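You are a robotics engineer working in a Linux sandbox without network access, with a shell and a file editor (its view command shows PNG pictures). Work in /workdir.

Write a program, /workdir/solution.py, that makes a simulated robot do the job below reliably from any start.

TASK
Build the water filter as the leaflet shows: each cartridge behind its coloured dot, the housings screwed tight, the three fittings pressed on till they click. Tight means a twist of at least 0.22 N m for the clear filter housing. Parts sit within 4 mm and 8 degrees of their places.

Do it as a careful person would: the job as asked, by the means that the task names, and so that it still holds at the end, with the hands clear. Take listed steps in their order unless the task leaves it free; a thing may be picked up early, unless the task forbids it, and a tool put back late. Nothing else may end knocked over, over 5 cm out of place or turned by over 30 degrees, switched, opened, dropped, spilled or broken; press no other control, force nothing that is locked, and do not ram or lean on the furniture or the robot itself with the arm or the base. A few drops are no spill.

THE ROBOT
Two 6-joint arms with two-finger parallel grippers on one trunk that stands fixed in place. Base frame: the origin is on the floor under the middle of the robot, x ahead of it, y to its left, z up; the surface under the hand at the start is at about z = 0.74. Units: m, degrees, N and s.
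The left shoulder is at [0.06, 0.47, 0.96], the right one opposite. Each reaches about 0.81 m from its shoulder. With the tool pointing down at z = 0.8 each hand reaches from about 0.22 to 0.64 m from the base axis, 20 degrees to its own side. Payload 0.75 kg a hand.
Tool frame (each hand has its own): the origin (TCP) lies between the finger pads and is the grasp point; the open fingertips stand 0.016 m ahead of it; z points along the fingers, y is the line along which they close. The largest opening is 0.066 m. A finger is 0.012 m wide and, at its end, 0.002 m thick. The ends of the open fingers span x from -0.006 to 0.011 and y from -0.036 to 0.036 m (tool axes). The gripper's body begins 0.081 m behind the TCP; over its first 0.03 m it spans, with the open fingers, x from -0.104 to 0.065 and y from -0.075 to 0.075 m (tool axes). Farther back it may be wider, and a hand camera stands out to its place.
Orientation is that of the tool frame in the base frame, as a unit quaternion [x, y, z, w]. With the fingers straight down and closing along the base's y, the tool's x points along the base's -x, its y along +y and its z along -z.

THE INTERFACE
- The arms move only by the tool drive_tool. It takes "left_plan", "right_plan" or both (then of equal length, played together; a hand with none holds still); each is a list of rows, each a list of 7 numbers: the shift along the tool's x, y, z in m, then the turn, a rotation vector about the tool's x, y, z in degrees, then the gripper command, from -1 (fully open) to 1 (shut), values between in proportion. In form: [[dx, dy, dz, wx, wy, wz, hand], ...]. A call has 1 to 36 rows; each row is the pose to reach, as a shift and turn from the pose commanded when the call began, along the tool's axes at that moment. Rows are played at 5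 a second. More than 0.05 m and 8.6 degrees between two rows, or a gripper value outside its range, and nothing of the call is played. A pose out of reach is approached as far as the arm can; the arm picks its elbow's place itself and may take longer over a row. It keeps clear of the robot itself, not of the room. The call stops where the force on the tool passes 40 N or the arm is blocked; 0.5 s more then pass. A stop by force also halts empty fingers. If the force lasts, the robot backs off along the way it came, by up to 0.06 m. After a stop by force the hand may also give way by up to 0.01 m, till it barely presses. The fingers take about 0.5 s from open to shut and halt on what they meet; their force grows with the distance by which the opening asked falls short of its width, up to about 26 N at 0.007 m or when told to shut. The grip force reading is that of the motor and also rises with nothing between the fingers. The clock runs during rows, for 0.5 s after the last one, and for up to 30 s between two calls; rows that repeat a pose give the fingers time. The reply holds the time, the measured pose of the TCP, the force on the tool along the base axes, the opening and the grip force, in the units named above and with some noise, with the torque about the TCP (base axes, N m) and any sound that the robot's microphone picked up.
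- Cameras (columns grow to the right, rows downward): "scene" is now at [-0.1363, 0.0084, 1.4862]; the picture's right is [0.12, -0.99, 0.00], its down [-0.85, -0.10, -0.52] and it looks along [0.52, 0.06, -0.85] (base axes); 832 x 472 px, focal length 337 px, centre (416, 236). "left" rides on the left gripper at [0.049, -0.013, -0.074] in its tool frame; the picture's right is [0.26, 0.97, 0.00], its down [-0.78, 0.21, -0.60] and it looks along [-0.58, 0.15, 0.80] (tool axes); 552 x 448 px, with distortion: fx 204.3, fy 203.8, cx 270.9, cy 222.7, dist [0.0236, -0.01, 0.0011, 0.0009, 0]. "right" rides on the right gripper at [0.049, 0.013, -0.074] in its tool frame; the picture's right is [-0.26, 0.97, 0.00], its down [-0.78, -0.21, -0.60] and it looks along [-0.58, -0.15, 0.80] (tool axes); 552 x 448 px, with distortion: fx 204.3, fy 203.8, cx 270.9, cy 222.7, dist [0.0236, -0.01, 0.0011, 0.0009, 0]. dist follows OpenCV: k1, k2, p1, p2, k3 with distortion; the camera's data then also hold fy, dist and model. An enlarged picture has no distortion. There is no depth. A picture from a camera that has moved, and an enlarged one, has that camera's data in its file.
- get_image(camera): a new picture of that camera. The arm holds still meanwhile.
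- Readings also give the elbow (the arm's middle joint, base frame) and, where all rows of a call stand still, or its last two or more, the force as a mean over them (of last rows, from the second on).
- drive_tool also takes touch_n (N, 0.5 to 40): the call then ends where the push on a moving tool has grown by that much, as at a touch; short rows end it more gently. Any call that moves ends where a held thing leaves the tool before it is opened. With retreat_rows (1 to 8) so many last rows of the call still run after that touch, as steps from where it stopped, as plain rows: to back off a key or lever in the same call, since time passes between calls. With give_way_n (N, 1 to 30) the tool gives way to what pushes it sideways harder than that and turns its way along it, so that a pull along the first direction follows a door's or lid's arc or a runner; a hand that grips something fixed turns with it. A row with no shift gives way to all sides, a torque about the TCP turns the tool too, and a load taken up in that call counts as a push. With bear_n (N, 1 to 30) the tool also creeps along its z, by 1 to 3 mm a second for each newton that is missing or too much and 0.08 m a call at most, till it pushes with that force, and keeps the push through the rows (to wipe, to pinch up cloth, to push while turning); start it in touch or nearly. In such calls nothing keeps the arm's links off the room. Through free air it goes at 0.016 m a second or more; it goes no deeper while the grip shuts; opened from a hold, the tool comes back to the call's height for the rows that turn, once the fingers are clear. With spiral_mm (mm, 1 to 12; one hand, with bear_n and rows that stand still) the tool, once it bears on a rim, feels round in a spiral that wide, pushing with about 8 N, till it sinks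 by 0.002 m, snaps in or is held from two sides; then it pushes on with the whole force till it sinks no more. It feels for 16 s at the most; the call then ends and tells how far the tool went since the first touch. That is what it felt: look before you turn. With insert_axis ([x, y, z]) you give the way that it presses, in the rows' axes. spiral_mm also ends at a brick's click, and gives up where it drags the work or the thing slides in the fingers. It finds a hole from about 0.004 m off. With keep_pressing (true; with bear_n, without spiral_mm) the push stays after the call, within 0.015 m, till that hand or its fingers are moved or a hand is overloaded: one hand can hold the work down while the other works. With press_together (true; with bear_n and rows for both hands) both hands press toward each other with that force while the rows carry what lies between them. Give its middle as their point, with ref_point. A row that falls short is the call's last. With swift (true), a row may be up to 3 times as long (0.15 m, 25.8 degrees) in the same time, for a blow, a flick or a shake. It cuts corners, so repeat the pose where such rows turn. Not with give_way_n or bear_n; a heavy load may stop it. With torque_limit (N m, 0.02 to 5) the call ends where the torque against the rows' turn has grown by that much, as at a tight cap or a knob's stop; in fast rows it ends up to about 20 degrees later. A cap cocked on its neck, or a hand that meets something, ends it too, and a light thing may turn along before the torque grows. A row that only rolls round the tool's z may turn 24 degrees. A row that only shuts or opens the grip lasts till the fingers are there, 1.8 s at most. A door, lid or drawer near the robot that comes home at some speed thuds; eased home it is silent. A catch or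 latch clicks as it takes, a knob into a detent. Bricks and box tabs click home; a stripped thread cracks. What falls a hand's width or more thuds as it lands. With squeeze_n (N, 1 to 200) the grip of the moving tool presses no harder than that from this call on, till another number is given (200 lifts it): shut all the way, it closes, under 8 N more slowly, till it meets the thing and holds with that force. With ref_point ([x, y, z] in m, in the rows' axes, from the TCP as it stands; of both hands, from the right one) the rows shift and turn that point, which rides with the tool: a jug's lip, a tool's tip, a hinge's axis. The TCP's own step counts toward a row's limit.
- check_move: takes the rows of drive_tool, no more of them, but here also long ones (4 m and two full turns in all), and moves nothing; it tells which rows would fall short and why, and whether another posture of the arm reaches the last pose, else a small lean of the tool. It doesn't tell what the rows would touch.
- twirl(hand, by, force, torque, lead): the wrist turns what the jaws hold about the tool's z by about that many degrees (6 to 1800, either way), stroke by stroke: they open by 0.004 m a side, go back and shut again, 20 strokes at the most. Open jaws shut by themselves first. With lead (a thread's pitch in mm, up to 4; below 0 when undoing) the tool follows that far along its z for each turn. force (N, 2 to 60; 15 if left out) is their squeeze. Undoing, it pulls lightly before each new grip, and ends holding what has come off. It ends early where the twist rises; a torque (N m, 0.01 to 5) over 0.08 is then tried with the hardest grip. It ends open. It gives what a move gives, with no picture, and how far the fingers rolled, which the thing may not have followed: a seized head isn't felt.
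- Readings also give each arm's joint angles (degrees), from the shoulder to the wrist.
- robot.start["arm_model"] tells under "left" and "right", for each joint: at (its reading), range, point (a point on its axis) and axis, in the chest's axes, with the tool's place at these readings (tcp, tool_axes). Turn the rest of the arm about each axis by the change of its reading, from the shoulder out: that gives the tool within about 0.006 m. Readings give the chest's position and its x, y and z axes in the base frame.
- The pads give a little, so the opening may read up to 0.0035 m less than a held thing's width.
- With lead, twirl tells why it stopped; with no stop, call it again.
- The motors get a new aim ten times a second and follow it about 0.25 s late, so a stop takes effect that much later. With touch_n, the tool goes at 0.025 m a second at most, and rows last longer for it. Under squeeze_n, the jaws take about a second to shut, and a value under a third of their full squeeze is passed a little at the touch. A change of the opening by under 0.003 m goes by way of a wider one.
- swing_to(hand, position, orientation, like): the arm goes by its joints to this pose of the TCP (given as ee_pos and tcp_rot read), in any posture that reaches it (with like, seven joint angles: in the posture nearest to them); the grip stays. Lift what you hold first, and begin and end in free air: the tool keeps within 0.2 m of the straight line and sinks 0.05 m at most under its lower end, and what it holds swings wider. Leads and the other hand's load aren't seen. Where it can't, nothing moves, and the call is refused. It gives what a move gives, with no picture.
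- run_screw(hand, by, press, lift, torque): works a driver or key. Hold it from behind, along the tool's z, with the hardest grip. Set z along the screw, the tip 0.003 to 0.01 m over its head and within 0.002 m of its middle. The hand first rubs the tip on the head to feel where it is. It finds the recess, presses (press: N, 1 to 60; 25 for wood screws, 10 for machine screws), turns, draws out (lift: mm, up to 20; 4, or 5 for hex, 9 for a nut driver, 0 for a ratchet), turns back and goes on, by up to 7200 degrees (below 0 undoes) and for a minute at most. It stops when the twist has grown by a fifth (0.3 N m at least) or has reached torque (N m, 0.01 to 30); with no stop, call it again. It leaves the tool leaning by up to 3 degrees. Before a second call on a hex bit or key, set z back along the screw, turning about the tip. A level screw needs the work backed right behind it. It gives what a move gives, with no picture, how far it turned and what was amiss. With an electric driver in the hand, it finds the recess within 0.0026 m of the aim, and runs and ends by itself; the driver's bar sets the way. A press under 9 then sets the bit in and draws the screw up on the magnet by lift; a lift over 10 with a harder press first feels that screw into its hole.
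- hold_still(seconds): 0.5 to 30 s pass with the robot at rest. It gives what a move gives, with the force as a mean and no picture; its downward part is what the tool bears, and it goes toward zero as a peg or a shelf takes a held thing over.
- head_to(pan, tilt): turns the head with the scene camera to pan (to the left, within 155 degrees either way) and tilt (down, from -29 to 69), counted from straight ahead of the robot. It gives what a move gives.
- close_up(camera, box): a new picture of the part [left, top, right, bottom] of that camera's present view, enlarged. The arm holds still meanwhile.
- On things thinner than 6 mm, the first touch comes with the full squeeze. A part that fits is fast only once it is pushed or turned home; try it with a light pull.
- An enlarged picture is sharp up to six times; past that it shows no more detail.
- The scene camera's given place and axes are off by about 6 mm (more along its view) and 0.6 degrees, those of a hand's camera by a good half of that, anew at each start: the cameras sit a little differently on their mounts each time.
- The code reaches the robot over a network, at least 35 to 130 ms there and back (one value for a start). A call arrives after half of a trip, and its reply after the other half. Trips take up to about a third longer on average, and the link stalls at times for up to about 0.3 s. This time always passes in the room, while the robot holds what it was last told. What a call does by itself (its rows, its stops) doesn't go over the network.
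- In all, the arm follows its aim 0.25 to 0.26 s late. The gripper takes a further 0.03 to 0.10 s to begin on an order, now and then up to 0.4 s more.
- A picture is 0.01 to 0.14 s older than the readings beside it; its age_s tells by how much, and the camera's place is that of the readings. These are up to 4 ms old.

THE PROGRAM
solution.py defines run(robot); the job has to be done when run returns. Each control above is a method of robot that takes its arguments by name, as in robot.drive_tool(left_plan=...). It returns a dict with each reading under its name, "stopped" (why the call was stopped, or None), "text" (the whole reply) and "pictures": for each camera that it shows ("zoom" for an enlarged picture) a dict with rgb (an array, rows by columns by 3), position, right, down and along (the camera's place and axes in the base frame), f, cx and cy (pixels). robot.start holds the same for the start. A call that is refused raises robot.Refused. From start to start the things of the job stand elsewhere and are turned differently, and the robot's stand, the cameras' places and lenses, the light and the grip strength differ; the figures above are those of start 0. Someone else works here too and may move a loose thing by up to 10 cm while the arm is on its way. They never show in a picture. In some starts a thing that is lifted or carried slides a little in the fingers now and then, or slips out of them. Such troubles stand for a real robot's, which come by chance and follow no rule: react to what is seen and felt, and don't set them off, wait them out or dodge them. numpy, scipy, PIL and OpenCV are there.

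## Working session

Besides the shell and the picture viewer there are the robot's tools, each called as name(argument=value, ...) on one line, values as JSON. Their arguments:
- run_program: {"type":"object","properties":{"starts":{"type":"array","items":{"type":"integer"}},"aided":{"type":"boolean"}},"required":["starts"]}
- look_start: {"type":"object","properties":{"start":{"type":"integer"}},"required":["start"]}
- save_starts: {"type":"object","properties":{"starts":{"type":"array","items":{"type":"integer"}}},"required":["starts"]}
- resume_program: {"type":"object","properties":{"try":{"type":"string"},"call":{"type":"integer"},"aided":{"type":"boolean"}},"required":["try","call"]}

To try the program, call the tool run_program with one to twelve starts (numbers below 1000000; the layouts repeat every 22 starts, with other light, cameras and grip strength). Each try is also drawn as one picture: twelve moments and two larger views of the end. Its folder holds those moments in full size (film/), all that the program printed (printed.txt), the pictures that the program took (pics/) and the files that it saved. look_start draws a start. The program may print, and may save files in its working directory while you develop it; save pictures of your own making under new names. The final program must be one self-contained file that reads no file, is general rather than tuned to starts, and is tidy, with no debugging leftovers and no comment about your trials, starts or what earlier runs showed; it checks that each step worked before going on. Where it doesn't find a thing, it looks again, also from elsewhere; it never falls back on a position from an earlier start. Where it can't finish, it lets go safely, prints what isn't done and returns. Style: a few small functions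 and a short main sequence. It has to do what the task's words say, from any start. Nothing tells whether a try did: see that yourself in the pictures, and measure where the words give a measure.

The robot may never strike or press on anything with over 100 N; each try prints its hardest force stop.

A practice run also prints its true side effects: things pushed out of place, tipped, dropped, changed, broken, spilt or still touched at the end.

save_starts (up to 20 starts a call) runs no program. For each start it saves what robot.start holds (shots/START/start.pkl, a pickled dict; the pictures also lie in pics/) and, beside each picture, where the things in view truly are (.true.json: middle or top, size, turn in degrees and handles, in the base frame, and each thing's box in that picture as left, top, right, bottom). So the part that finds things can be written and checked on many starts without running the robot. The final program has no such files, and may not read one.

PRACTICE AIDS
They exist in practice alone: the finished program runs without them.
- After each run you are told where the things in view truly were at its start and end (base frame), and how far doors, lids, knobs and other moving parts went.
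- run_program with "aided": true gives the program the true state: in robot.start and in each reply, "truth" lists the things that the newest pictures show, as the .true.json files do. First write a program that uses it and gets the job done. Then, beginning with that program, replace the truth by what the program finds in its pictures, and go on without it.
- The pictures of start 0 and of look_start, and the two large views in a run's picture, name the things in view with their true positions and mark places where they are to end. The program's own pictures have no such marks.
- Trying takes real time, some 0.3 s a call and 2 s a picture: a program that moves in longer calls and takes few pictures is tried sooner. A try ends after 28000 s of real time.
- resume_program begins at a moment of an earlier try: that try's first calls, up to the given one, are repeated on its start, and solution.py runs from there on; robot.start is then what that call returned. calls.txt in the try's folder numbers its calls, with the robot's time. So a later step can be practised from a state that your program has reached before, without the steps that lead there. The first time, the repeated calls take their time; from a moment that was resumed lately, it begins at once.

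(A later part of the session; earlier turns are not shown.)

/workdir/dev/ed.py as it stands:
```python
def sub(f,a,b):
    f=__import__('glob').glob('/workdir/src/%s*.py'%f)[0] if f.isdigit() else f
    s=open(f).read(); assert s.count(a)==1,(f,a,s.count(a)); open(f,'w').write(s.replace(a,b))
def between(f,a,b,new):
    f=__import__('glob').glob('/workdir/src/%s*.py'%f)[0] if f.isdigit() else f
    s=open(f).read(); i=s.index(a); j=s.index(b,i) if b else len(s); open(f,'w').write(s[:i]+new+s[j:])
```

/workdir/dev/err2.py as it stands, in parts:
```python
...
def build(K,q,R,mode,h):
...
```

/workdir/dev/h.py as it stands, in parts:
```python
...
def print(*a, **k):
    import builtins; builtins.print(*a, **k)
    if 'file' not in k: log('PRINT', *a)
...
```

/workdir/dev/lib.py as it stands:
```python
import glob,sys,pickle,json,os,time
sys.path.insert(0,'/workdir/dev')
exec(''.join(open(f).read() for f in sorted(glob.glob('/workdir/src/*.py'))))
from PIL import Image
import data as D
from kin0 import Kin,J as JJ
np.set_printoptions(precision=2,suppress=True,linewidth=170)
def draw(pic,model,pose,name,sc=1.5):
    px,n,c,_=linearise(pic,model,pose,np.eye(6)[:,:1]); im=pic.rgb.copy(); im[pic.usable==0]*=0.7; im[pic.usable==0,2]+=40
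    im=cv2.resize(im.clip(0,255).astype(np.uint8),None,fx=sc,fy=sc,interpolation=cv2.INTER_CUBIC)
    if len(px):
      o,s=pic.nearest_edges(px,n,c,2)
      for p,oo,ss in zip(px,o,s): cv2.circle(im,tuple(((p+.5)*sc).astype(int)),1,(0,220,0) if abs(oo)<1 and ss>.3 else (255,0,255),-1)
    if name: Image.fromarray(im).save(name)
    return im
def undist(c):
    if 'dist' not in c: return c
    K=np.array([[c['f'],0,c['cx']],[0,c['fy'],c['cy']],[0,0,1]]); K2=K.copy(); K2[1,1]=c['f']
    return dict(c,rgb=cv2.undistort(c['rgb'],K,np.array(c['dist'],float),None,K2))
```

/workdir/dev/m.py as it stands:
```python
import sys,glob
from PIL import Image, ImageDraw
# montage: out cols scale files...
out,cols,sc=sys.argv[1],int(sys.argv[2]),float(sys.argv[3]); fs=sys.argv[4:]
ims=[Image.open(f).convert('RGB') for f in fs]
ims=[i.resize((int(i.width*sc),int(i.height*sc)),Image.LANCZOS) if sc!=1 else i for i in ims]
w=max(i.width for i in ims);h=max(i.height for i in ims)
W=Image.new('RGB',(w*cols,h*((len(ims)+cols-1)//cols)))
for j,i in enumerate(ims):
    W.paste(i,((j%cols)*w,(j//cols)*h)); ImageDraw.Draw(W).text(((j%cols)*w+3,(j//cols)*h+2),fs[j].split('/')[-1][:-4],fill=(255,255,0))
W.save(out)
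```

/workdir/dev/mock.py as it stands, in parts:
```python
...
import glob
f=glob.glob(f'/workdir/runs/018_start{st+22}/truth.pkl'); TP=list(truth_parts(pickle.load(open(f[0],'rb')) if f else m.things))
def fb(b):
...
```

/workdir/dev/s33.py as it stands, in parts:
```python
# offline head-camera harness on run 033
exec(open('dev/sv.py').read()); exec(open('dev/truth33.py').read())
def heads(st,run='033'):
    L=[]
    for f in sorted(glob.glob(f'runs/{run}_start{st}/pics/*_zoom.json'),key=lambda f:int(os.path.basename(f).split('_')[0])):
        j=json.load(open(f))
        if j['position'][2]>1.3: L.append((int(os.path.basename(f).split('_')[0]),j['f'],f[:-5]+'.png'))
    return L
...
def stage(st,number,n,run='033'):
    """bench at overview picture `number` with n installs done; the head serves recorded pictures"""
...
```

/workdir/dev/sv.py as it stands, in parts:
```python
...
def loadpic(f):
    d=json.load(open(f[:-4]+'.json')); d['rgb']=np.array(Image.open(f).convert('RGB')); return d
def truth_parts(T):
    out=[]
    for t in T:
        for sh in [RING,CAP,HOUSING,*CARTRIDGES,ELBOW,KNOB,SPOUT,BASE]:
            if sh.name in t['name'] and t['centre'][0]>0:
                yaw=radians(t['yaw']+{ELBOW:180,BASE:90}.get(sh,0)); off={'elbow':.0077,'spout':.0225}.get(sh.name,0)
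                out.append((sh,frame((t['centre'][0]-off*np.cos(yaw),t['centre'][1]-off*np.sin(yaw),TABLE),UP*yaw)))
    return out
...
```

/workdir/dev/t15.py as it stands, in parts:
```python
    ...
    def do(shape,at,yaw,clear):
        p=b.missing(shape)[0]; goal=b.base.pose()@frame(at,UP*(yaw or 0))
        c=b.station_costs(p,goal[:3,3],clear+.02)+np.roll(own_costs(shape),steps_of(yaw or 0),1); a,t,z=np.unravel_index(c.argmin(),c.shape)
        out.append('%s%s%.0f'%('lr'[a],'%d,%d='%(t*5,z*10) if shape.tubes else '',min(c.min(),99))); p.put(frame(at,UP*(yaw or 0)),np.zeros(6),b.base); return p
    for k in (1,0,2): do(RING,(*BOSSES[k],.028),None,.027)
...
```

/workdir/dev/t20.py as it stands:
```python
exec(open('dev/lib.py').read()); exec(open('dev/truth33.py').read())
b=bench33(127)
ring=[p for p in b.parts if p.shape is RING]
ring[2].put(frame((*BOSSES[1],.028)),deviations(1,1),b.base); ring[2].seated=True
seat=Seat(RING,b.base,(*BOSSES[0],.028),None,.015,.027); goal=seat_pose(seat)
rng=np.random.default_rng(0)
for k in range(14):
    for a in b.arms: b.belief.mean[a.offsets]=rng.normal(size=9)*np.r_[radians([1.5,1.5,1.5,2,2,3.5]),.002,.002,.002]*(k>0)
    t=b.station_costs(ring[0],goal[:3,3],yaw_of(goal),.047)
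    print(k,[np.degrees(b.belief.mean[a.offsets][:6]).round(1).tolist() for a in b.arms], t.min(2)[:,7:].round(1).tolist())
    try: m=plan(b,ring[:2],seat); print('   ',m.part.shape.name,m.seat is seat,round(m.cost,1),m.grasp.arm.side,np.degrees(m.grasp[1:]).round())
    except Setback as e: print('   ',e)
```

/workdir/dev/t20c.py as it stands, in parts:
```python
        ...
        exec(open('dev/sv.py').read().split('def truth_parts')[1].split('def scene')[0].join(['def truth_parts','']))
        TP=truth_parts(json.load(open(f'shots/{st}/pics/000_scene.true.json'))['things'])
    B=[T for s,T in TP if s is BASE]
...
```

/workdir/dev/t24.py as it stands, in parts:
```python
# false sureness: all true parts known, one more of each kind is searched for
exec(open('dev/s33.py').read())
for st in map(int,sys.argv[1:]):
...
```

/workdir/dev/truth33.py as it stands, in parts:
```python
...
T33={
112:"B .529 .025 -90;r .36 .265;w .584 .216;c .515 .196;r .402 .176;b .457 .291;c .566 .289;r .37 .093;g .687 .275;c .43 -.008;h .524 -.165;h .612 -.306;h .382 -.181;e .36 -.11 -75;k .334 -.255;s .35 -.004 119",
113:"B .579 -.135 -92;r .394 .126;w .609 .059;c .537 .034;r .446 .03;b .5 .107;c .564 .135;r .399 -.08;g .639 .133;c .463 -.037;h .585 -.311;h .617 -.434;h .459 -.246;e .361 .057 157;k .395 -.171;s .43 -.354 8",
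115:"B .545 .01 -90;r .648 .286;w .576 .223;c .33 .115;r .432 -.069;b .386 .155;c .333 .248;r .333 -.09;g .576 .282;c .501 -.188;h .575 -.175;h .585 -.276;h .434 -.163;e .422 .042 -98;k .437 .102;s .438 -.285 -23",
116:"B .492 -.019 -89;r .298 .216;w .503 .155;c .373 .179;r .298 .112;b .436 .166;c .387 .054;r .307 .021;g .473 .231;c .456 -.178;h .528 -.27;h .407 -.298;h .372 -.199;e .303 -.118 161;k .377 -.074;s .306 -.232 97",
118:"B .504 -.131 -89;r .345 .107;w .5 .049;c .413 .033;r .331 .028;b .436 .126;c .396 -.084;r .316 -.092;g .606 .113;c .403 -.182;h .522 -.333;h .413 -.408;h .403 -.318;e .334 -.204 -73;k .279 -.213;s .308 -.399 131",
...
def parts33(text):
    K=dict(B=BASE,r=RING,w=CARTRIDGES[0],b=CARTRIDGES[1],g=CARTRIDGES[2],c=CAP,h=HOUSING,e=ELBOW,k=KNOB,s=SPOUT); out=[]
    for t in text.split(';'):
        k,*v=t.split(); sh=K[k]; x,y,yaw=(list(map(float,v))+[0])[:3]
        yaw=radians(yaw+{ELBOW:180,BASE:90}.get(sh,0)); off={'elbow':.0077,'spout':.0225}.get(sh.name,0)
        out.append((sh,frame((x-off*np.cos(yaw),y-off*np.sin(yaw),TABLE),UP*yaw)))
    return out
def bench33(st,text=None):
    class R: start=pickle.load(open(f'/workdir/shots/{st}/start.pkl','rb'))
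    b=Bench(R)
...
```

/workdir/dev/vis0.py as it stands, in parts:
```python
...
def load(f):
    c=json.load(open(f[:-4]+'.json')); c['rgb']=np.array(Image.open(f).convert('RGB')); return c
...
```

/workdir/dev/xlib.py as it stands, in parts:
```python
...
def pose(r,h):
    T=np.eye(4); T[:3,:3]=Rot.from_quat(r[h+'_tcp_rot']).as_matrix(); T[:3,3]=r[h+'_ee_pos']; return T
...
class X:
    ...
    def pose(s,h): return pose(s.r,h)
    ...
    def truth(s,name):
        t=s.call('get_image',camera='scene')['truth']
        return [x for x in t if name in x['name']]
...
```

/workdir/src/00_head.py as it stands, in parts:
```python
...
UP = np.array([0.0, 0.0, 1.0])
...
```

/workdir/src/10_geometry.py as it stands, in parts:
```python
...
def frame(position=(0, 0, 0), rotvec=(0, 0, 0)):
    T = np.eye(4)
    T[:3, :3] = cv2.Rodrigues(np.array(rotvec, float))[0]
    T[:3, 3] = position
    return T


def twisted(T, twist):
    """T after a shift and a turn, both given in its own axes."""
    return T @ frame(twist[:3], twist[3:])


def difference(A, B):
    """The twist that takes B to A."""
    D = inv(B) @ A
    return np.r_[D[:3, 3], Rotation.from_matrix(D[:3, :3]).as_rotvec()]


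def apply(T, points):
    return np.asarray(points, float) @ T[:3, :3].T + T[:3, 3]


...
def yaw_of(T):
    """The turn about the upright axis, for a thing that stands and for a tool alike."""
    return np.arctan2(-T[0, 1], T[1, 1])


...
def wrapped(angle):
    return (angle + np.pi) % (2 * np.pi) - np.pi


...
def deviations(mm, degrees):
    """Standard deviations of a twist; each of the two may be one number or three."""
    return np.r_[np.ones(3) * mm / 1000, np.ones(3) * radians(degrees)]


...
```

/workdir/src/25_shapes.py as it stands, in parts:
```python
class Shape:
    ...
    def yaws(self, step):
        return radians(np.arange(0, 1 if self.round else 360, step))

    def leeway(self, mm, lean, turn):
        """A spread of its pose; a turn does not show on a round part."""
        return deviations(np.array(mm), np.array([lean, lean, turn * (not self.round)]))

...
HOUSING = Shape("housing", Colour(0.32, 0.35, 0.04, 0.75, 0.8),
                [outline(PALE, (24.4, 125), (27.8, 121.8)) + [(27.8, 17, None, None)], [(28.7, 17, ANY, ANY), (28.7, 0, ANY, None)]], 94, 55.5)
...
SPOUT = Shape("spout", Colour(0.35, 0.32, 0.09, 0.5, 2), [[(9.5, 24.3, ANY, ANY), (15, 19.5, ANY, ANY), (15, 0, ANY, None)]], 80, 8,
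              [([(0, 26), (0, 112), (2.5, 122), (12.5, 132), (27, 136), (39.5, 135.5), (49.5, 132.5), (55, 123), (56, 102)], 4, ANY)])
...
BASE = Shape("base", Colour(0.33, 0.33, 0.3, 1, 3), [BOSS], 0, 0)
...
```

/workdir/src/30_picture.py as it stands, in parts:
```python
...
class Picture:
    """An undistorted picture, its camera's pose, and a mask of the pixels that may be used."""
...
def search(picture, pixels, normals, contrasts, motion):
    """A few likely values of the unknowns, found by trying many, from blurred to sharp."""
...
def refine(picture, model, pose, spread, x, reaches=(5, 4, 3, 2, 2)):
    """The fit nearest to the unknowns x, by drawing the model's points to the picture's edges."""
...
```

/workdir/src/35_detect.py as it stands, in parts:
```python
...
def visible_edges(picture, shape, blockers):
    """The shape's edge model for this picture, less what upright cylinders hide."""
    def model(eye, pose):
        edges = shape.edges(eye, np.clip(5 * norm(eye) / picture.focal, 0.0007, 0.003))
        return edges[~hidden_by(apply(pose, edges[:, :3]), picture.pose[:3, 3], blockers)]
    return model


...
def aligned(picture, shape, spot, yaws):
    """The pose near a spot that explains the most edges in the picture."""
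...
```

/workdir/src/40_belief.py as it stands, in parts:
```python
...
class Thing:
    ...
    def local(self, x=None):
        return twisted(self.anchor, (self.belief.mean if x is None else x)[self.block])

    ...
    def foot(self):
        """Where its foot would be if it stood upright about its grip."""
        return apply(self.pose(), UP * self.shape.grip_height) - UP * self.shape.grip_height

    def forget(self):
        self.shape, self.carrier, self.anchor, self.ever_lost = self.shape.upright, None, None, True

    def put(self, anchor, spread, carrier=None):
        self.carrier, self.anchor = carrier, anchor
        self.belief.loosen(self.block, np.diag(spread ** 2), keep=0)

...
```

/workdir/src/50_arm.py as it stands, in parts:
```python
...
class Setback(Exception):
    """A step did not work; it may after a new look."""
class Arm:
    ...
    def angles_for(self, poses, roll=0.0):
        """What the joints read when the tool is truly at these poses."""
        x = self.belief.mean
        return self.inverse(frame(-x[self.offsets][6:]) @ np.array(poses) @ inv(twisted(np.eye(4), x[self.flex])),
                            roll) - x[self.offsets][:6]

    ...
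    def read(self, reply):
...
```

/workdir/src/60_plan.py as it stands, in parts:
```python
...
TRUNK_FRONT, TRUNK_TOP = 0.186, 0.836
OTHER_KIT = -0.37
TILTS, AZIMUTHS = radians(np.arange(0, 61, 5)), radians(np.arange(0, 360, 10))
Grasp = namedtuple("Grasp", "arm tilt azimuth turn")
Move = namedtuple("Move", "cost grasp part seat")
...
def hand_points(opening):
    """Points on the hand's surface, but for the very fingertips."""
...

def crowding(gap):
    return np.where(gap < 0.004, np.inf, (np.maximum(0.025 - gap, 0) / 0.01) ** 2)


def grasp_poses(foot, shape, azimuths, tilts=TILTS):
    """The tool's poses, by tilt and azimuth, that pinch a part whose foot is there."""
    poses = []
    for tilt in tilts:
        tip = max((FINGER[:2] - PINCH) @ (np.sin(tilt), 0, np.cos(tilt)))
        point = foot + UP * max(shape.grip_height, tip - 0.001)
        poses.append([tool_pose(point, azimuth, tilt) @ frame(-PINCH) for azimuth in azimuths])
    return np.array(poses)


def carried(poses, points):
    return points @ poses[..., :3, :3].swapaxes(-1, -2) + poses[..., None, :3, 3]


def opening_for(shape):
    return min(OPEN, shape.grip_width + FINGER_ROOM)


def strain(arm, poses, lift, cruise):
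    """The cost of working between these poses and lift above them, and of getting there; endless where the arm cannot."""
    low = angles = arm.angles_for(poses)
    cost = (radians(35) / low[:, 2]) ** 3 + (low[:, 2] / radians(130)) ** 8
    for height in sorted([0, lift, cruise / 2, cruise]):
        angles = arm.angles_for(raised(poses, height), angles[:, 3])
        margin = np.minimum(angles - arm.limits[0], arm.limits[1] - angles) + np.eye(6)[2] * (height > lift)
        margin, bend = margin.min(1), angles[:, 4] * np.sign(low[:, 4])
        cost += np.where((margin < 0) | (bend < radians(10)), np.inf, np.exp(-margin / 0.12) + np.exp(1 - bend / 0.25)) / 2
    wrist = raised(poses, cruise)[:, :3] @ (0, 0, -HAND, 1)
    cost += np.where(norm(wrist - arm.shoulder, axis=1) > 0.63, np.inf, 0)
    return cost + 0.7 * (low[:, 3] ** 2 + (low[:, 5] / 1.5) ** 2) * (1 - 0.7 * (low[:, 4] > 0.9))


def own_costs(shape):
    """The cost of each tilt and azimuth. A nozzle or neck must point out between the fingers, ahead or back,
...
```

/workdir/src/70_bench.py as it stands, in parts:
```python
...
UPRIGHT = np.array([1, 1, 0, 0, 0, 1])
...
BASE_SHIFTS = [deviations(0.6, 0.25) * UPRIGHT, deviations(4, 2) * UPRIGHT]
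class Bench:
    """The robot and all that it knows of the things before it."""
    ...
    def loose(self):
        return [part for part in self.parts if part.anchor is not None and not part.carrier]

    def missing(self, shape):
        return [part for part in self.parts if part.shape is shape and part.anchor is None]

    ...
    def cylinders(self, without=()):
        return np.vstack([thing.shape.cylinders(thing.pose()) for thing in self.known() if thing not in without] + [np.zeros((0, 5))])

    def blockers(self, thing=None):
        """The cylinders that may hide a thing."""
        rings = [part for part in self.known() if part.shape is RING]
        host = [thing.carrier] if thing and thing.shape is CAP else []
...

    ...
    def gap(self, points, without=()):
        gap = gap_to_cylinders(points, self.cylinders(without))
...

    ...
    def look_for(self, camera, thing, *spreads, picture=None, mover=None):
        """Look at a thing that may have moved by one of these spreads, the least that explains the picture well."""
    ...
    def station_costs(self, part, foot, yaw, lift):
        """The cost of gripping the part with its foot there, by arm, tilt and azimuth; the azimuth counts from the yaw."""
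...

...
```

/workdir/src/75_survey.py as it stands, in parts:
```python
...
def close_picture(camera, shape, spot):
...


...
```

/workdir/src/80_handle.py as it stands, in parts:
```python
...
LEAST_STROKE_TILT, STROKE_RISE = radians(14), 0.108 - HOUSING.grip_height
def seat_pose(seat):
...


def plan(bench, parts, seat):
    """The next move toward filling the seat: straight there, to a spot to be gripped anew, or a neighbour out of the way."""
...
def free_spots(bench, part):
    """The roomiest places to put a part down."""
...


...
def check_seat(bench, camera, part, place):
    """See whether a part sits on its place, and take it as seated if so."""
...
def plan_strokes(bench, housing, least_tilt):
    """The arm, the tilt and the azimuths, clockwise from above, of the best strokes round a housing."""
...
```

```bash
cd /workdir; python3 - <<'E'
exec(open('dev/ed.py').read())
between('60','def crowding(','def grasp_poses','''def penalty(margin, wanted):
    """No cost for the margin that is wanted, that of a last resort for less, and an endless one for none."""
    return np.where(margin < 0, np.inf, LAST_RESORT * (margin < wanted))


def crowding(gap):
    return penalty(gap, 0.004) + (np.maximum(0.025 - gap, 0) / 0.01) ** 2


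''')
sub('60','''        cost += np.where((margin < 0) | (bend < radians(10)), np.inf, np.exp(-margin / 0.12) + np.exp(1 - bend / 0.25)) / 2
''','''        cost += penalty(np.minimum(margin, bend - radians(10)) + SPARE, SPARE) + (np.exp(-margin / 0.12) + np.exp(1 - bend / 0.25)) / 2
''')
sub('60','OTHER_KIT = -0.37\n','OTHER_KIT = -0.37\nLAST_RESORT, SPARE = 100, radians(1.2)\n')
E
cat > dev/t25.py <<'E'
exec(open('dev/s33.py').read())
ims=[]
for st in (112,113,115,116,119,120,123,124,129):
    H=heads(st); O=[h[0] for h in H[2:] if h[1]<1000]; b=stage(st,O[-1],15); sp=b.parts[-1]; place=sp.anchor.copy(); sp.seated=False; out=[]
    for n,f,file in H:
        if n<=O[-1]: continue
        pic=Picture(loadpic(file),b.head.pose(),b.head.white); b.look_for(b.head,b.base,2*BASE_SHIFTS[0],BASE_SHIFTS[1],picture=pic)
        sp.put(place,np.zeros(6),b.base); play=SPOUT.leeway((.7,.7,1),1,8); ok=b.look_for(b.head,sp,play,3*play,picture=pic)
        out.append('%d:%.1f'%(n,np.degrees(difference(sp.local(),place)[5])))
    print(st,*out)
E
timeout 200 python3 dev/t25.py; ls runs/033_start115/pics/*.png | sort -t/ -k4 -n | tail -42 | xargs -n1 basename | tr '\n' ' ';  python3 dev/m.py /tmp/a.png 7 0.33 $(ls runs/033_start115/pics/*.png | sort -t/ -k4 -n | tail -35)
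```

```text
112 970:-2.5 971:-3.1
113 1061:6.1 1062:6.4 1065:6.5 1096:-2.3 1097:-2.7
115 1155:-6.0 1156:-6.3 1159:-3.6 1194:4.0 1195:6.7 1197:9.6 1222:8.8 1223:9.0 1225:9.2 1254:2.6 1255:1.1
116 1048:2.6 1049:1.8
119 998:-0.3 999:-10.1 1002:-10.1 1034:-9.7 1035:-9.7 1037:-9.8 1062:-0.5 1063:-0.6
120 975:0.8 976:-0.5
123 1040:-0.5 1041:-0.7
124 979:2.7 980:2.9
129 980:2.2 981:1.7
1091_zoom.png 1095_zoom.png 1099_zoom.png 1101_zoom.png 1104_zoom.png 1109_zoom.png 1111_zoom.png 1120_zoom.png 1121_zoom.png 1125_zoom.png 1129_zoom.png 1132_zoom.png 1136_zoom.png 1141_zoom.png 1144_zoom.png 1155_zoom.png 1156_zoom.png 1159_zoom.png 1163_zoom.png 1165_zoom.png 1168_zoom.png 1173_zoom.png 1175_zoom.png 1181_zoom.png 1194_zoom.png 1195_zoom.png 1197_zoom.png 1201_zoom.png 1203_zoom.png 1207_zoom.png 1212_zoom.png 1214_zoom.png 1222_zoom.png 1223_zoom.png 1225_zoom.png 1229_zoom.png 1232_zoom.png 1235_zoom.png 1240_zoom.png 1242_zoom.png 1254_zoom.png 1255_zoom.png 
```

View /tmp/a.png

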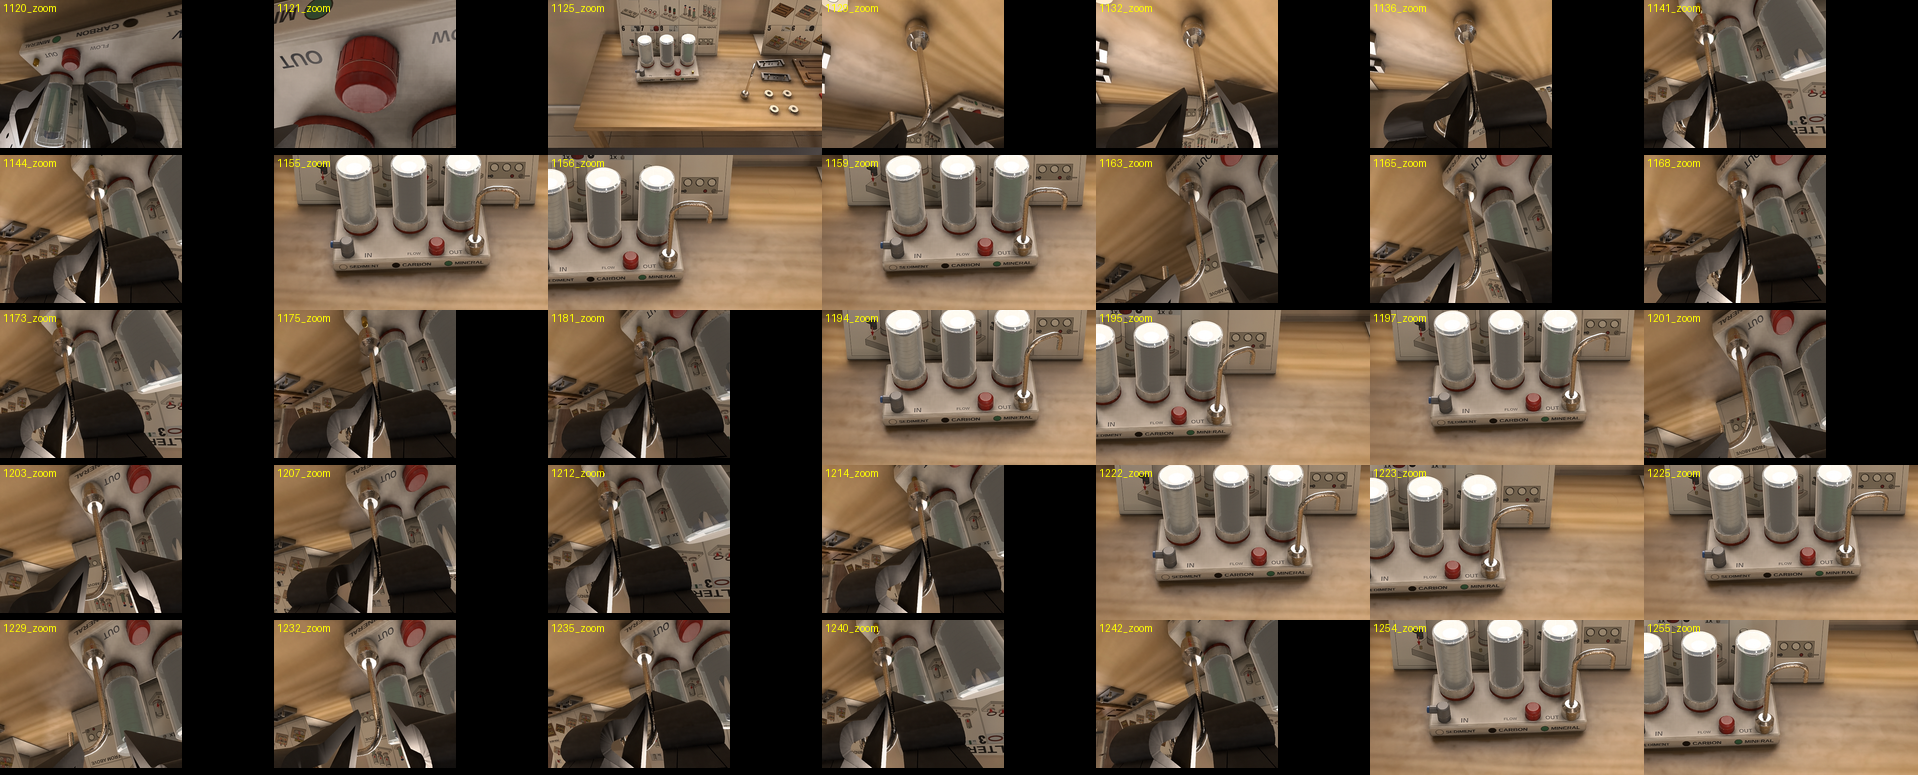

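```bash
cd /workdir; for d in runs/031_start{88,89,92,95,99,100,106,20,21,105} runs/032_start{91,92,99,104,106,3}; do echo -n "$(basename $d): "; grep -E "fit[0-9]+ (left|right|scene) spout|PLAN spout|sits|truth.*swan" $d/log.txt | sed -n '/PLAN spout/,$p' | python3 -c "
import sys,re
o=[]
for l in sys.stdin:
    if 'PLAN' in l: o.append('| '+('D' if 'direct' in l else 'R')+re.sub(r'\s+','',re.search(r'(left|right) \[.*?\]',l).group(0)))
    elif 'fit' in l: o.append(l.split()[2][0]+l.split()[5][2:]+':'+re.findall(r'-?\d+\.\d*',l)[-1])
    elif 'sits' in l: o.append('sits '+re.findall(r'-?\d+\.\d*',l)[-1])
print(*o)"; done
cat > dev/t25.py <<'E'
exec(open('dev/s33.py').read())
TR={112:-4,113:-5,115:3,116:2,119:-2,120:0,123:-1,124:0,129:1}
for st in TR:
    H=heads(st); O=[h[0] for h in H[2:] if h[1]<1000]; b=stage(st,O[-1],15); sp=b.parts[-1]; place=sp.anchor.copy(); sp.seated=False; out=[]
    for n,f,file in H:
        if n<=O[-1]: continue
        pic=Picture(loadpic(file),b.head.pose(),b.head.white); b.look_for(b.head,b.base,2*BASE_SHIFTS[0],BASE_SHIFTS[1],picture=pic); pic.pose=b.head.pose()
        R=[]; m=visible_edges(pic,SPOUT,b.blockers(sp))
        for y in range(-18,19,3):
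            f=refine(pic,m,b.base.pose()@place@frame(rotvec=UP*radians(y)),np.diag(SPOUT.leeway((1,1,1),.7,3)),np.zeros(6)); R.append((f.quality,np.degrees(difference(f.pose,b.base.pose()@place)[5])))
        T=b.base.pose()@place; a=aligned(pic,SPOUT,T[:3,3],yaw_of(T)+radians(np.arange(-20,21)))
        out.append('%d:%.1f/%.0f'%(n,max(R)[1],np.degrees(wrapped(yaw_of(a)-yaw_of(T)))))
    print(st,*out,'truth',TR[st])
E
timeout 200 python3 dev/t25.py
```

```text
031_start88: | Dleft[40.310.-4.] l.34:-0. l.34:-0. l.30:3.2 l.31:7.5 l.30:-0.1 l.30:0.1 l.38:0.2 l.36:0.1 sits 0. l.33:-3.1 l.34:-2.3 sits -3.1
031_start89: | Rright[60.20.280.] r.21:0.7 r.21:0.7 r.26:-4.1 r.27:-6.9 r.23:0.3 r.27:0.2 r.39:-0.4 | Dright[40.110.-140.] r.31:3.3 r.31:3.3 r.28:-0.6 r.28:0. r.31:0.2 r.33:-0.2 r.39:0.1 r.41:-0. sits 0.3 r.32:-2.3 r.35:-1. sits -2.3
031_start92: | Dleft[40.310.0.] l.47:0.6 l.43:1.4 l.40:-0.2 l.45:-0.1 l.42:-0. sits -0.3 l.40:0.3 sits 0.2
031_start95: | Dright[40.320.6.] r.27:0.5 r.28:0.4 r.29:1.3 r.29:1.8 r.25:0.1 r.27:-1.6 r.28:0.1 r.29:0.1 r.30:1.1 r.30:-0. r.30:-0.1 r.30:0.5 sits 0.4 r.22:-1.4 r.28:1.5 sits 1.5
031_start99: | Dright[40.140.-190.] r.33:0.5 r.33:0.5 r.31:-0.5 r.31:-0.5 r.30:0.1 r.33:-0.5 r.30:0. r.32:0.1 r.35:1. r.32:0.1 r.33:0.4 r.34:3.6 sits -0.1 r.31:0.2 r.36:-0.8 sits -0.8
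031_start100: | Dright[40.280.54.] r.35:-1.3 r.35:-1.3 r.31:5. r.32:6.4 r.35:-0.4 r.36:-1.2 r.27:-0.1 r.34:0.2 r.35:2.2 r.34:0.5 r.34:0.4 r.35:1.4 sits 0.4 r.26:-3.5 r.29:0.2 sits -3.5
031_start106: | Dright[60.50.-55.] r.36:1.5 r.30:-0.2 r.30:0. r.30:0.1 r.31:-0.1 r.36:0.1 r.36:0.1 r.33:0.2 r.36:-0.1 r.32:0. r.33:0.1 r.35:0.7 sits -0.2 r.40:2.1 sits 2.1
031_start20: | Dright[40.160.-203.] r.38:-0.2 r.40:-1.4 r.37:0.3 r.38:0.2 r.39:0. sits -0.1 r.28:0.4 r.35:-1. sits -1.
031_start21: | Dright[40.80.-109.] r.29:0.5 r.29:0.6 r.31:-2.5 r.31:-3.7 r.35:-0.1 r.31:-0.3 r.31:-0.1 r.32:-1.4 r.34:0.2 r.35:-0.6 r.35:-2.1 sits -0. r.23:-2.8 r.28:-1.1 sits -1.1
031_start105: | Dright[40.90.-110.] r.32:1.6 r.33:1.6 r.33:-0.5 r.33:-0.6 r.30:-0.2 r.30:0.8 r.30:-0.2 r.30:-0.4 r.32:-2.7 r.32:-0.3 r.32:0.2 r.32:-1.5 sits 0.4 r.28:0.8 r.29:0.7 sits 0.8
032_start91: | Dright[0.0.0.] r.27:-0.5 r.27:-0.5 r.25:-0.9 r.33:-1. r.25:0.1 r.24:3.6 r.24:-0.3 r.30:-0.6 r.27:3.3 r.32:0.2 r.32:0.2 r.32:0.2 sits -8.9 s.37:-5.2 | Dright[0.180.0.] r.22:-1.9 r.22:-1.9 r.23:-0.9 r.23:-0.9 r.26:-0.3 r.27:-0.5 r.25:-1.3 r.31:-0.4 r.22:1.5 r.30:0.4 r.30:0. r.22:6.2 sits 0. s.38:-0.7 sits -0.7
032_start92: | Dleft[40.30.0.] l.47:2.8 l.44:4. l.39:-0.1 l.17:-0. l.29:0.1 l.21:-0.2 l.26:0. l.30:0. l.35:0.5 l.35:0.8 l.32:-0.1 l.51:-0.2 sits -9.3 s.37:-14.1 | Dright[15.180.0.] r.27:-2.7 r.28:-2.7 r.26:0.1 r.26:0.1 r.34:0.3 r.34:0.3 r.38:0.1 r.36:-0.4 sits -0. s.37:-0.3 sits -0.3 | Dright[20.180.0.] r.29:-0.2 r.30:-0.2 r.33:0.1 r.33:0.1 r.44:-0.6
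032_start99: | Dright[0.180.0.] r.25:0.3 r.25:0.3 r.30:0.5 r.30:0.6 r.34:-0.6 r.35:-0.6 r.40:-0. r.37:0.4 sits 8.8 s.39:7.8 | Dright[0.180.0.] r.27:1. r.27:1.1 r.33:-0. r.18:8.7 r.33:-0.3 r.32:-0.3 r.33:-1.8 r.40:-0.3 r.43:0.2 sits 0.3 s.39:-1.5 sits -1.5 | Dright[0.180.0.] r.26:-1.1 r.26:-1.1 r.30:-0.1 r.30:-0.1 r.35:-0.5
032_start104: | Dright[10.180.0.] r.33:-1.1 r.31:-1.9 r.32:-0. r.32:-0. r.40:1. r.45:-0.5 r.43:0.2 sits 9.1 s.40:7.7 | Dright[15.180.0.] r.38:0.4 r.38:0. r.42:1. r.41:-1.1 r.38:0. sits -0.1 s.42:-1.2 sits -1.2 | Dright[15.180.0.] r.31:-2.4 r.31:-2.4 r.40:0.1 r.42:-0.
032_start106: | Dright[15.180.0.] r.28:1.7 r.28:1.7 r.28:0. r.27:0. r.35:-0.4 r.36:-0.3 r.38:0.3 r.41:-0.4 sits 8.1 s.41:8.1 | Dright[25.180.0.] r.34:2.3 r.36:2.3 r.38:0.2 r.38:-0.4 r.33:0.2 r.37:0.3 r.35:0.1 sits -0.2 s.43:-1.3 sits -1.3 | Dright[20.180.0.] r.33:-0. r.26:0. r.31:-0. r.31:-0. r.41:0.
032_start3: | Dright[0.0.0.] r.37:-0.5 r.33:0.2 r.33:0.2 r.35:0.9 r.36:1. r.40:-0.9 r.43:-0.1 sits 9.1 s.39:8.3 | Dright[0.180.0.] r.31:0.9 r.28:0.8 r.33:-0.2 r.20:10.4 r.33:-0.3 r.35:0.3 r.39:-0.1 r.38:0.1 sits -0.4 s.37:-1.7 sits -1.7
112 970:-2.8/-3 971:-3.2/-2 truth -4
113 1061:6.1/5 1062:6.4/6 1065:3.9/6 1096:-2.8/-2 1097:-1.8/-3 truth -5
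115 1155:-7.3/-5 1156:-6.5/-4 1159:-3.7/-8 1194:3.9/20 1195:19.5/20 1197:19.0/20 1222:8.4/10 1223:9.4/8 1225:9.4/10 1254:3.2/3 1255:3.4/1 truth 3
116 1048:2.7/1 1049:1.9/3 truth 2
119 998:-16.7/-16 999:-17.0/-16 1002:-16.7/-18 1034:-10.1/-10 1035:-10.1/-10 1037:-10.1/-9 1062:-1.6/0 1063:-0.6/1 truth -2
120 975:-0.7/-1 976:1.4/2 truth 0
123 1040:-1.0/-1 1041:-1.1/-2 truth -1
124 979:2.2/2 980:2.4/3 truth 0
129 980:1.8/1 981:1.5/1 truth 1
```

```bash
cd /workdir; python3 - <<'E'
exec(open('dev/ed.py').read())
between('80','def check_seat(','    miss = difference(part.local(), place)','''def check_seat(bench, camera, part, place):
    """See whether a part sits on its place, and take it as seated if so."""
    play, picture = part.shape.leeway((0.7, 0.7, 1), 1, 8), None
    if part.shape is SPOUT:
        picture = close_picture(camera, SPOUT, part.foot())
        turn = yaw_of(aligned(picture, SPOUT, part.foot(), SPOUT.yaws(2))) - yaw_of(part.pose())
        part.anchor = part.anchor @ frame(rotvec=UP * turn)
    if not bench.look_for(camera, part, play, 3 * play, picture=picture):
        return part.forget()
''')
E
cat > dev/t25.py <<'E'
exec(open('dev/s33.py').read())
TR={112:-4,113:-5,115:3,116:2,119:-2,120:0,123:-1,124:0,129:1}
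for st in TR:
    H=heads(st); O=[h[0] for h in H[2:] if h[1]<1000]; b=stage(st,O[-1],15); sp=b.parts[-1]; place=sp.anchor.copy(); out=[]
    for n,f,file in H:
        if n<=O[-1]: continue
        pic=Picture(loadpic(file),b.head.pose(),b.head.white); b.head.picture=lambda *a: pic; sp.seated=False; sp.put(place,np.zeros(6),b.base)
        b.look_for(b.head,b.base,2*BASE_SHIFTS[0],BASE_SHIFTS[1]); _put=sp.put; sp.put=lambda *a:None
        check_seat(b,b.head,sp,place); sp.put=_put
        out.append('%d:%.1f%s'%(n,np.degrees(difference(sp.local(),place)[5]),'*'*sp.seated))
    print(st,*out,'truth',TR[st])
E
cat > dev/t26.py <<'E'
# planner Monte Carlo: python3 dev/t26.py seed layouts...
exec(open('dev/sv.py').read()); exec(open('dev/truth33.py').read())
BY={s%22:s for s in T33}
def trial(st,rng):
    class R: start=pickle.load(open(f'shots/{st}/start.pkl','rb'))
    f=glob.glob(f'runs/018_start{st+22}/truth.pkl')
    TP=parts33(T33[BY[st]]) if st in BY else truth_parts(pickle.load(open(f[0],'rb')) if f else json.load(open(f'shots/{st}/pics/000_scene.true.json'))['things'])
    b=Bench(R)
    for sh,T in TP: (b.base if sh is BASE else b.missing(sh)[0]).put(T,deviations(1,1)*UPRIGHT)
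    b.origin=b.base.pose(); b.dots=np.eye(3)*9; out=[]
    for p in b.parts:
        if p.anchor is None: p.put(frame(free_spots(b,p)[3]),deviations(1,1))
    for a in b.arms: b.belief.mean[a.offsets]=rng.normal(size=9)*np.r_[radians([1.5,1.5,1.5,2,2,3.5]),.003,.003,.003]
    def persist(b,step,goal):
        if step is screw:
            try: plan_strokes(b,goal,LEAST_STROKE_TILT)
            except Setback: out.append('NOSCREW')
            b.base.anchor=twisted(b.base.anchor,rng.normal(size=6)*deviations(5,2.5)*UPRIGHT); return goal
        for k in range(10):
            try: cost,g,part,to=plan(b,[p for p in b.loose() if p.shape is goal.shape],goal)
            except Setback: out.append('NOWAY '+goal.shape.name); raise
            if to is goal:
                if cost>20: out.append('%s=%.0f'%(goal.shape.name[:4],cost))
                part.put(frame(np.array(goal.at)-UP*.0055*(goal.shape is HOUSING),UP*(goal.yaw or 0)),np.zeros(6),goal.host); part.seated=True; return part
            out.append('%s%s%.0f'%(part.shape.name[:4],'>' if part.shape is goal.shape else '!',cost)); part.put(seat_pose(to),np.zeros(6))
        out.append('LOOP'); raise Setback('')
    globals()['persist']=persist; t=time.time()
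    try: build(b)
    except Setback: pass
    print(st,'%.0fs'%(time.time()-t),*out,flush=True)
seed=int(sys.argv[1])
for st in map(int,sys.argv[2:]): trial(st,np.random.default_rng([seed,st]))
E
(OMP_NUM_THREADS=1 timeout 150 python3 dev/t25.py > /tmp/o1 2>&1; OMP_NUM_THREADS=1 timeout 60 python3 dev/t20.py 2>&1 | sed -n 21,22p >> /tmp/o1) & OMP_NUM_THREADS=1 timeout 150 python3 dev/t26.py 0 17 3 7 > /tmp/o2 2>&1; wait; cat /tmp/o1 /tmp/o2
```

```text
112 970:-1.9* 971:-3.1* truth -4
113 1061:6.2 1062:6.5 1065:6.7 1096:-2.5* 1097:-3.3* truth -5
115 1155:-6.2 1156:-6.4 1159:-6.4 1194:22.6 1195:22.7 1197:22.8 1222:9.3 1223:9.4 1225:9.5 1254:2.7* 1255:3.7* truth 3
116 1048:2.6* 1049:1.8* truth 2
119 998:-16.9 999:-16.7 1002:-17.0 1034:-10.1 1035:-10.1 1037:-10.1 1062:-0.4* 1063:-0.5* truth -2
120 975:0.9* 976:-0.5* truth 0
123 1040:-0.6* 1041:-0.8* truth -1
124 979:2.8* 980:3.0* truth 0
129 980:2.3* 981:1.7* truth 1
10 [[-0.3, -1.6, 0.9, -0.4, -0.9, 1.8], [-0.7, -2.9, -2.0, 2.2, -0.1, -1.0]] [[inf, inf, inf, inf, inf, inf], [inf, inf, 106.4, 107.3, 108.7, 210.6]]
    white cartridge False 18.3 left [ 25. 350. 270.]
17 9s gree>9 end >16 hous>12 elbo=118
3 7s gree>9 end >13 elbo>14
7 7s hous>6 elbo>14
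```

save_starts(starts=[20,21])

```text
shots/20: start.pkl, pics/000_scene.true.json, pics/000_right.true.json, pics/000_left.true.json
shots/21: start.pkl, pics/000_scene.true.json, pics/000_right.true.json, pics/000_left.true.json
```

```bash
cd /workdir; (OMP_NUM_THREADS=1 timeout 280 python3 dev/t26.py 1 $(seq 0 21) > /tmp/o1 2>&1; for s in 3 4 5; do OMP_NUM_THREADS=1 python3 dev/t26.py $s 3 17; done >> /tmp/o1) & (OMP_NUM_THREADS=1 timeout 280 python3 dev/t26.py 2 $(seq 0 21) > /tmp/o2 2>&1; for s in 6 7 8; do OMP_NUM_THREADS=1 python3 dev/t26.py $s 3 17; done >> /tmp/o2); wait; paste -d'|' /tmp/o1 /tmp/o2
```

```text
0 7s hous>6 elbo>14|0 7s hous>6 elbo>14
1 12s ring>11 gree>6 elbo>14 spou>124|1 16s ring>11 gree>6 hous>10 elbo>14 spou>20
2 10s hous>11 elbo>16 spou>10|2 11s hous>10 elbo>17 spou>9
3 8s gree>9 end >12 elbo>15|3 7s gree>9 elbo>14
4 5s hous>7|4 5s hous>7
5 12s gree!9 ring>20 hous!7 hous>8|5 12s gree!9 ring>19 hous!7 hous>8
6 11s hous!6 hous>7 elbo>16|6 11s hous!6 hous>7 elbo>15
7 7s hous>6 elbo>14|7 9s hous>6 elbo>14
8 8s gree>9 elbo>15|8 4s gree>9
9 9s ring>14 gree>7 hous>9 elbo>14|9 9s ring>15 gree>7 hous>8 elbo>14
10 12s ring>16 gree>6 hous!4 elbo>14|10 12s ring>16 gree>6 hous!4 elbo>14
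11 12s gree>5 hous!5 elbo>14|11 10s gree>5 hous!5 elbo>14
12 5s hous>8|12 4s hous>8
13 8s ring>11 gree>6 elbo>16|13 6s gree>6 elbo>15
14 4s hous>6|14 2s
15 14s ring>11 gree>6 hous!5 hous>9 elbo>22|15 10s ring>11 gree>6 hous!5 hous>9
16 4s elbo>14|16 4s elbo>14
17 8s gree>9 end >16 hous>12 elbo>16|17 6s gree>9 end >15 hous>11
18 5s gree>8 hous>8|18 5s gree>9 hous>8
19 11s ring>11 gree>6 hous!5 elbo>14|19 11s ring>12 gree>6 hous!5 elbo>14
20 10s ring>13 gree>7 end >15 hous>9 elbo>14|20 8s gree>7 end >15 hous>9 elbo>13
21 7s ring>16 gree>8 hous>7|21 6s ring>16 gree>8 hous>8
3 7s gree>9 elbo>116 elbo=111|3 6s gree>9 end >13 elbo>15
17 8s gree>9 end >16 hous>11|17 8s whit!18 gree>9 end >16 hous>11
3 7s gree>9 end >13 elbo>15|3 6s gree>9 end >13 elbo>14
17 8s gree>9 end >16 hous>12 elbo=118|17 8s gree>9 end >15 hous>10
3 7s gree>9 end >13 elbo>13|3 6s gree>9 elbo>14
17 15s whit!18 elbo!119 ring=112 gree>10 end >16 hous>13 elbo>18|17 16s whit!18 elbo!10 ring=115 ring>16 gree>9 end >16 hous>11 elbo>17
```

```bash
cd /workdir; cat > dev/t27.py <<'E'
src=open('dev/t26.py').read().split('seed=int')[0]; exec(src)
_plan=plan
def why(b,part,foot,yaw,lift):
    own=own_costs(part.shape); c=b.station_costs(part,foot,yaw,lift)+own; H=hand_points(opening_for(part.shape)); C=b.cylinders([part])
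    for i in np.argsort(c.ravel())[:3]:
        k,ti,az=np.unravel_index(i,c.shape); a=b.arms[k]
        if not np.isfinite(c[k,ti,az]): break
        P=grasp_poses(foot,part.shape,[AZIMUTHS[az]+yaw],[TILTS[ti]])[0]
        for Q in [P]+[P@frame((0,0,-.1))]*(part.shape is SPOUT):
            X=carried(Q,H)[0]; g=b.gap(X,[part]); j=g.argmin()
            print('     ',a.side,ti*5,az*10,'c%.0f'%c[k,ti,az],np.degrees(a.angles_for(Q)[0]).round(1),'gap %.1f'%(1000*g[j]),(H[j]*1000).round(),(apply(inv(b.base.pose()),X[j])*1000).round())
def plan(b,parts,seat):
    m=_plan(b,parts,seat)
    if m.cost>100:
        p=parts[0]; print('  ',p.shape.name,'base',(b.base.pose()[:2,3]*1000).round(),np.degrees(yaw_of(b.base.pose())).round(),'part',(p.foot()*1000).round(),np.degrees(yaw_of(p.pose())).round()); why(b,p,p.foot(),yaw_of(p.pose()),.05); print('   seat'); G=seat_pose(seat); why(b,p,G[:3,3],yaw_of(G),seat.clearance+.02)
    return m
for seed,st in ((1,1),(3,3),(4,17),(0,17)): trial(st,np.random.default_rng([seed,st]))
E
timeout 200 python3 dev/t27.py
```

```text
   spout base [482. -50.] 7.0 part [ 662. -338.  740.] 129.0
      right 55 260 c114 [  6.7  51.2  81.4 -72.3 -19.1  55.1] gap 0.4 [ 35. -75. -81.] [  82. -413.  107.]
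      right 55 260 c114 [  1.9  33.7 100.5 -74.7 -22.8  53.9] gap 34.3 [-14. -35. -18.] [  65. -377.  168.]
      right 50 260 c115 [   7.3   50.8   78.5   83.5   17.9 -100.6] gap 1.7 [ 35. -75. -81.] [  85. -412.  115.]
      right 50 260 c115 [   3.1   33.    96.2   81.4   21.1 -101.3] gap 32.1 [-18. -42. -31.] [  69. -383.  188.]
   seat
      right 40 60 c4 [ 54.3  43.   80.8 -51.3  56.2 105.1] gap 22.0 [-4. 21.  8.] [-29. -84. 116.]
      right 40 60 c4 [ 62.3  33.9  79.7 -45.7  68.3 102.2] gap 82.1 [-4. 21.  8.] [-84. -52. 192.]
      right 40 50 c4 [ 54.7  46.6  74.  -47.5  64.7 109.2] gap 18.6 [-9. 28. -5.] [-25. -78. 129.]
      right 40 50 c4 [ 62.4  40.   69.5 -43.1  77.6 106.4] gap 70.7 [-14.  35. -18.] [-73. -28. 218.]
      right 45 50 c4 [ 56.3  47.8  74.5 -52.8  66.5 113.9] gap 20.0 [-4. 21.  8.] [-27. -86. 116.]
      right 45 50 c4 [ 64.8  41.7  70.2 -47.8  79.  110.9] gap 74.4 [-18.  42. -31.] [-80. -13. 224.]
1 14s ring>11 gree>6 elbo>14 spou>124
   elbow base [ 573. -129.] -9.0 part [354.  60. 740.] -23.0
      left 0 0 c0 [-51.5  55.8  66.6   3.2  57.  -34.4] gap 27.5 [ 9. 24.  8.] [-245.  178.   19.]
      left 5 0 c1 [-52.6  53.2  71.9   6.6  50.1 -37.5] gap 27.0 [ 9. 24.  8.] [-245.  179.   19.]
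      left 0 350 c1 [-51.6  55.8  66.5   3.2  57.  -24.4] gap 27.5 [ 9. 24.  8.] [-241.  178.   19.]
   seat
      left 55 190 c110 [-31.2  79.5  30.6 -57.1  49.5  84.1] gap 13.5 [-4. 27.  8.] [-15. 103.  52.]
      left 60 190 c110 [-30.4  79.6  33.6 -65.9  49.   92.3] gap 14.0 [-4. 27.  8.] [-15. 104.  52.]
      left 50 190 c111 [-32.1  80.3  26.1 -48.2  51.4  75.6] gap 12.9 [-9. 34. -5.] [ -9. 111.  64.]
   elbow base [ 573. -129.] -9.0 part [397.  91. 740.] 40.0
      left 0 180 c0 [-46.1  55.6  66.9   3.2  56.8  88. ] gap 27.5 [ 9. 24.  8.] [-186.  179.   19.]
      left 0 0 c0 [-45.3  55.7  66.8   3.2  56.8 -91.2] gap 27.5 [ 9. 24.  8.] [-230.  203.   19.]
      left 5 180 c1 [-44.   55.8  66.6  -2.7  57.3  93.2] gap 27.0 [ 9. 24.  8.] [-186.  180.   19.]
   seat
      left 55 190 c110 [-31.2  79.5  30.6 -57.1  49.5  84.1] gap 13.5 [-4. 27.  8.] [-15. 103.  52.]
      left 60 190 c110 [-30.4  79.6  33.6 -65.9  49.   92.3] gap 14.0 [-4. 27.  8.] [-15. 104.  52.]
      left 50 190 c111 [-32.1  80.3  26.1 -48.2  51.4  75.6] gap 12.9 [-9. 34. -5.] [ -9. 111.  64.]
3 8s gree>9 elbo>116 elbo=111
   elbow base [603. -99.] -5.0 part [486. -22. 740.] 68.0
      right 20 0 c2 [ 45.3  66.9  46.1   8.5  48.3 -24. ] gap 25.3 [ 9. 24.  8.] [-148.   67.   17.]
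      right 20 350 c2 [ 46.5  66.1  47.9   3.8  45.9 -10.4] gap 25.3 [ 9. 24.  8.] [-147.   72.   17.]
      right 15 0 c2 [ 46.   70.5  37.7   4.7  57.3 -20.4] gap 25.9 [ 9. 24.  8.] [-148.   67.   18.]
   seat
      right 50 330 c113 [ 40.9  67.7  51.6  46.6  16.2 -51.9] gap 1.9 [-35. -75. -96.] [ -6.  13. 143.]
      right 60 330 c114 [ 40.3  67.6  58.8 -68.8 -15.4  63.5] gap 2.4 [-35. -75. -81.] [ -7.  10. 124.]
      right 55 330 c115 [ 40.6  67.4  55.6  79.   13.5 -84.3] gap 1.7 [-35. -75. -81.] [ -4.  16. 129.]
17 9s gree>9 end >16 hous>12 elbo=118
   elbow base [601. -92.] -8.0 part [486. -22. 740.] 68.0
      right 15 0 c2 [ 43.   69.7  45.    9.6  54.8 -27.7] gap 25.9 [ 9. 24.  8.] [-149.   54.   18.]
      right 15 350 c2 [ 43.9  68.9  46.4   6.4  53.1 -15.4] gap 25.9 [ 9. 24.  8.] [-149.   58.   18.]
      right 20 0 c2 [ 42.3  66.4  52.7  13.6  46.2 -31.4] gap 25.3 [ 9. 24.  8.] [-149.   54.   17.]
   seat
      right 50 330 c114 [ 39.   68.6  55.4  45.2  13.2 -50.3] gap 1.9 [-35. -75. -96.] [ -6.  13. 143.]
      right 60 330 c114 [ 38.5  68.4  62.7 -55.3 -13.4  50.1] gap 2.4 [-35. -75. -81.] [ -7.  10. 124.]
      right 55 330 c216 [ 38.8  68.2  59.5  84.5   9.7 -89.7] gap 1.7 [-35. -75. -81.] [ -4.  16. 129.]
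17 10s gree>9 end >16 hous>12 elbo=118
```

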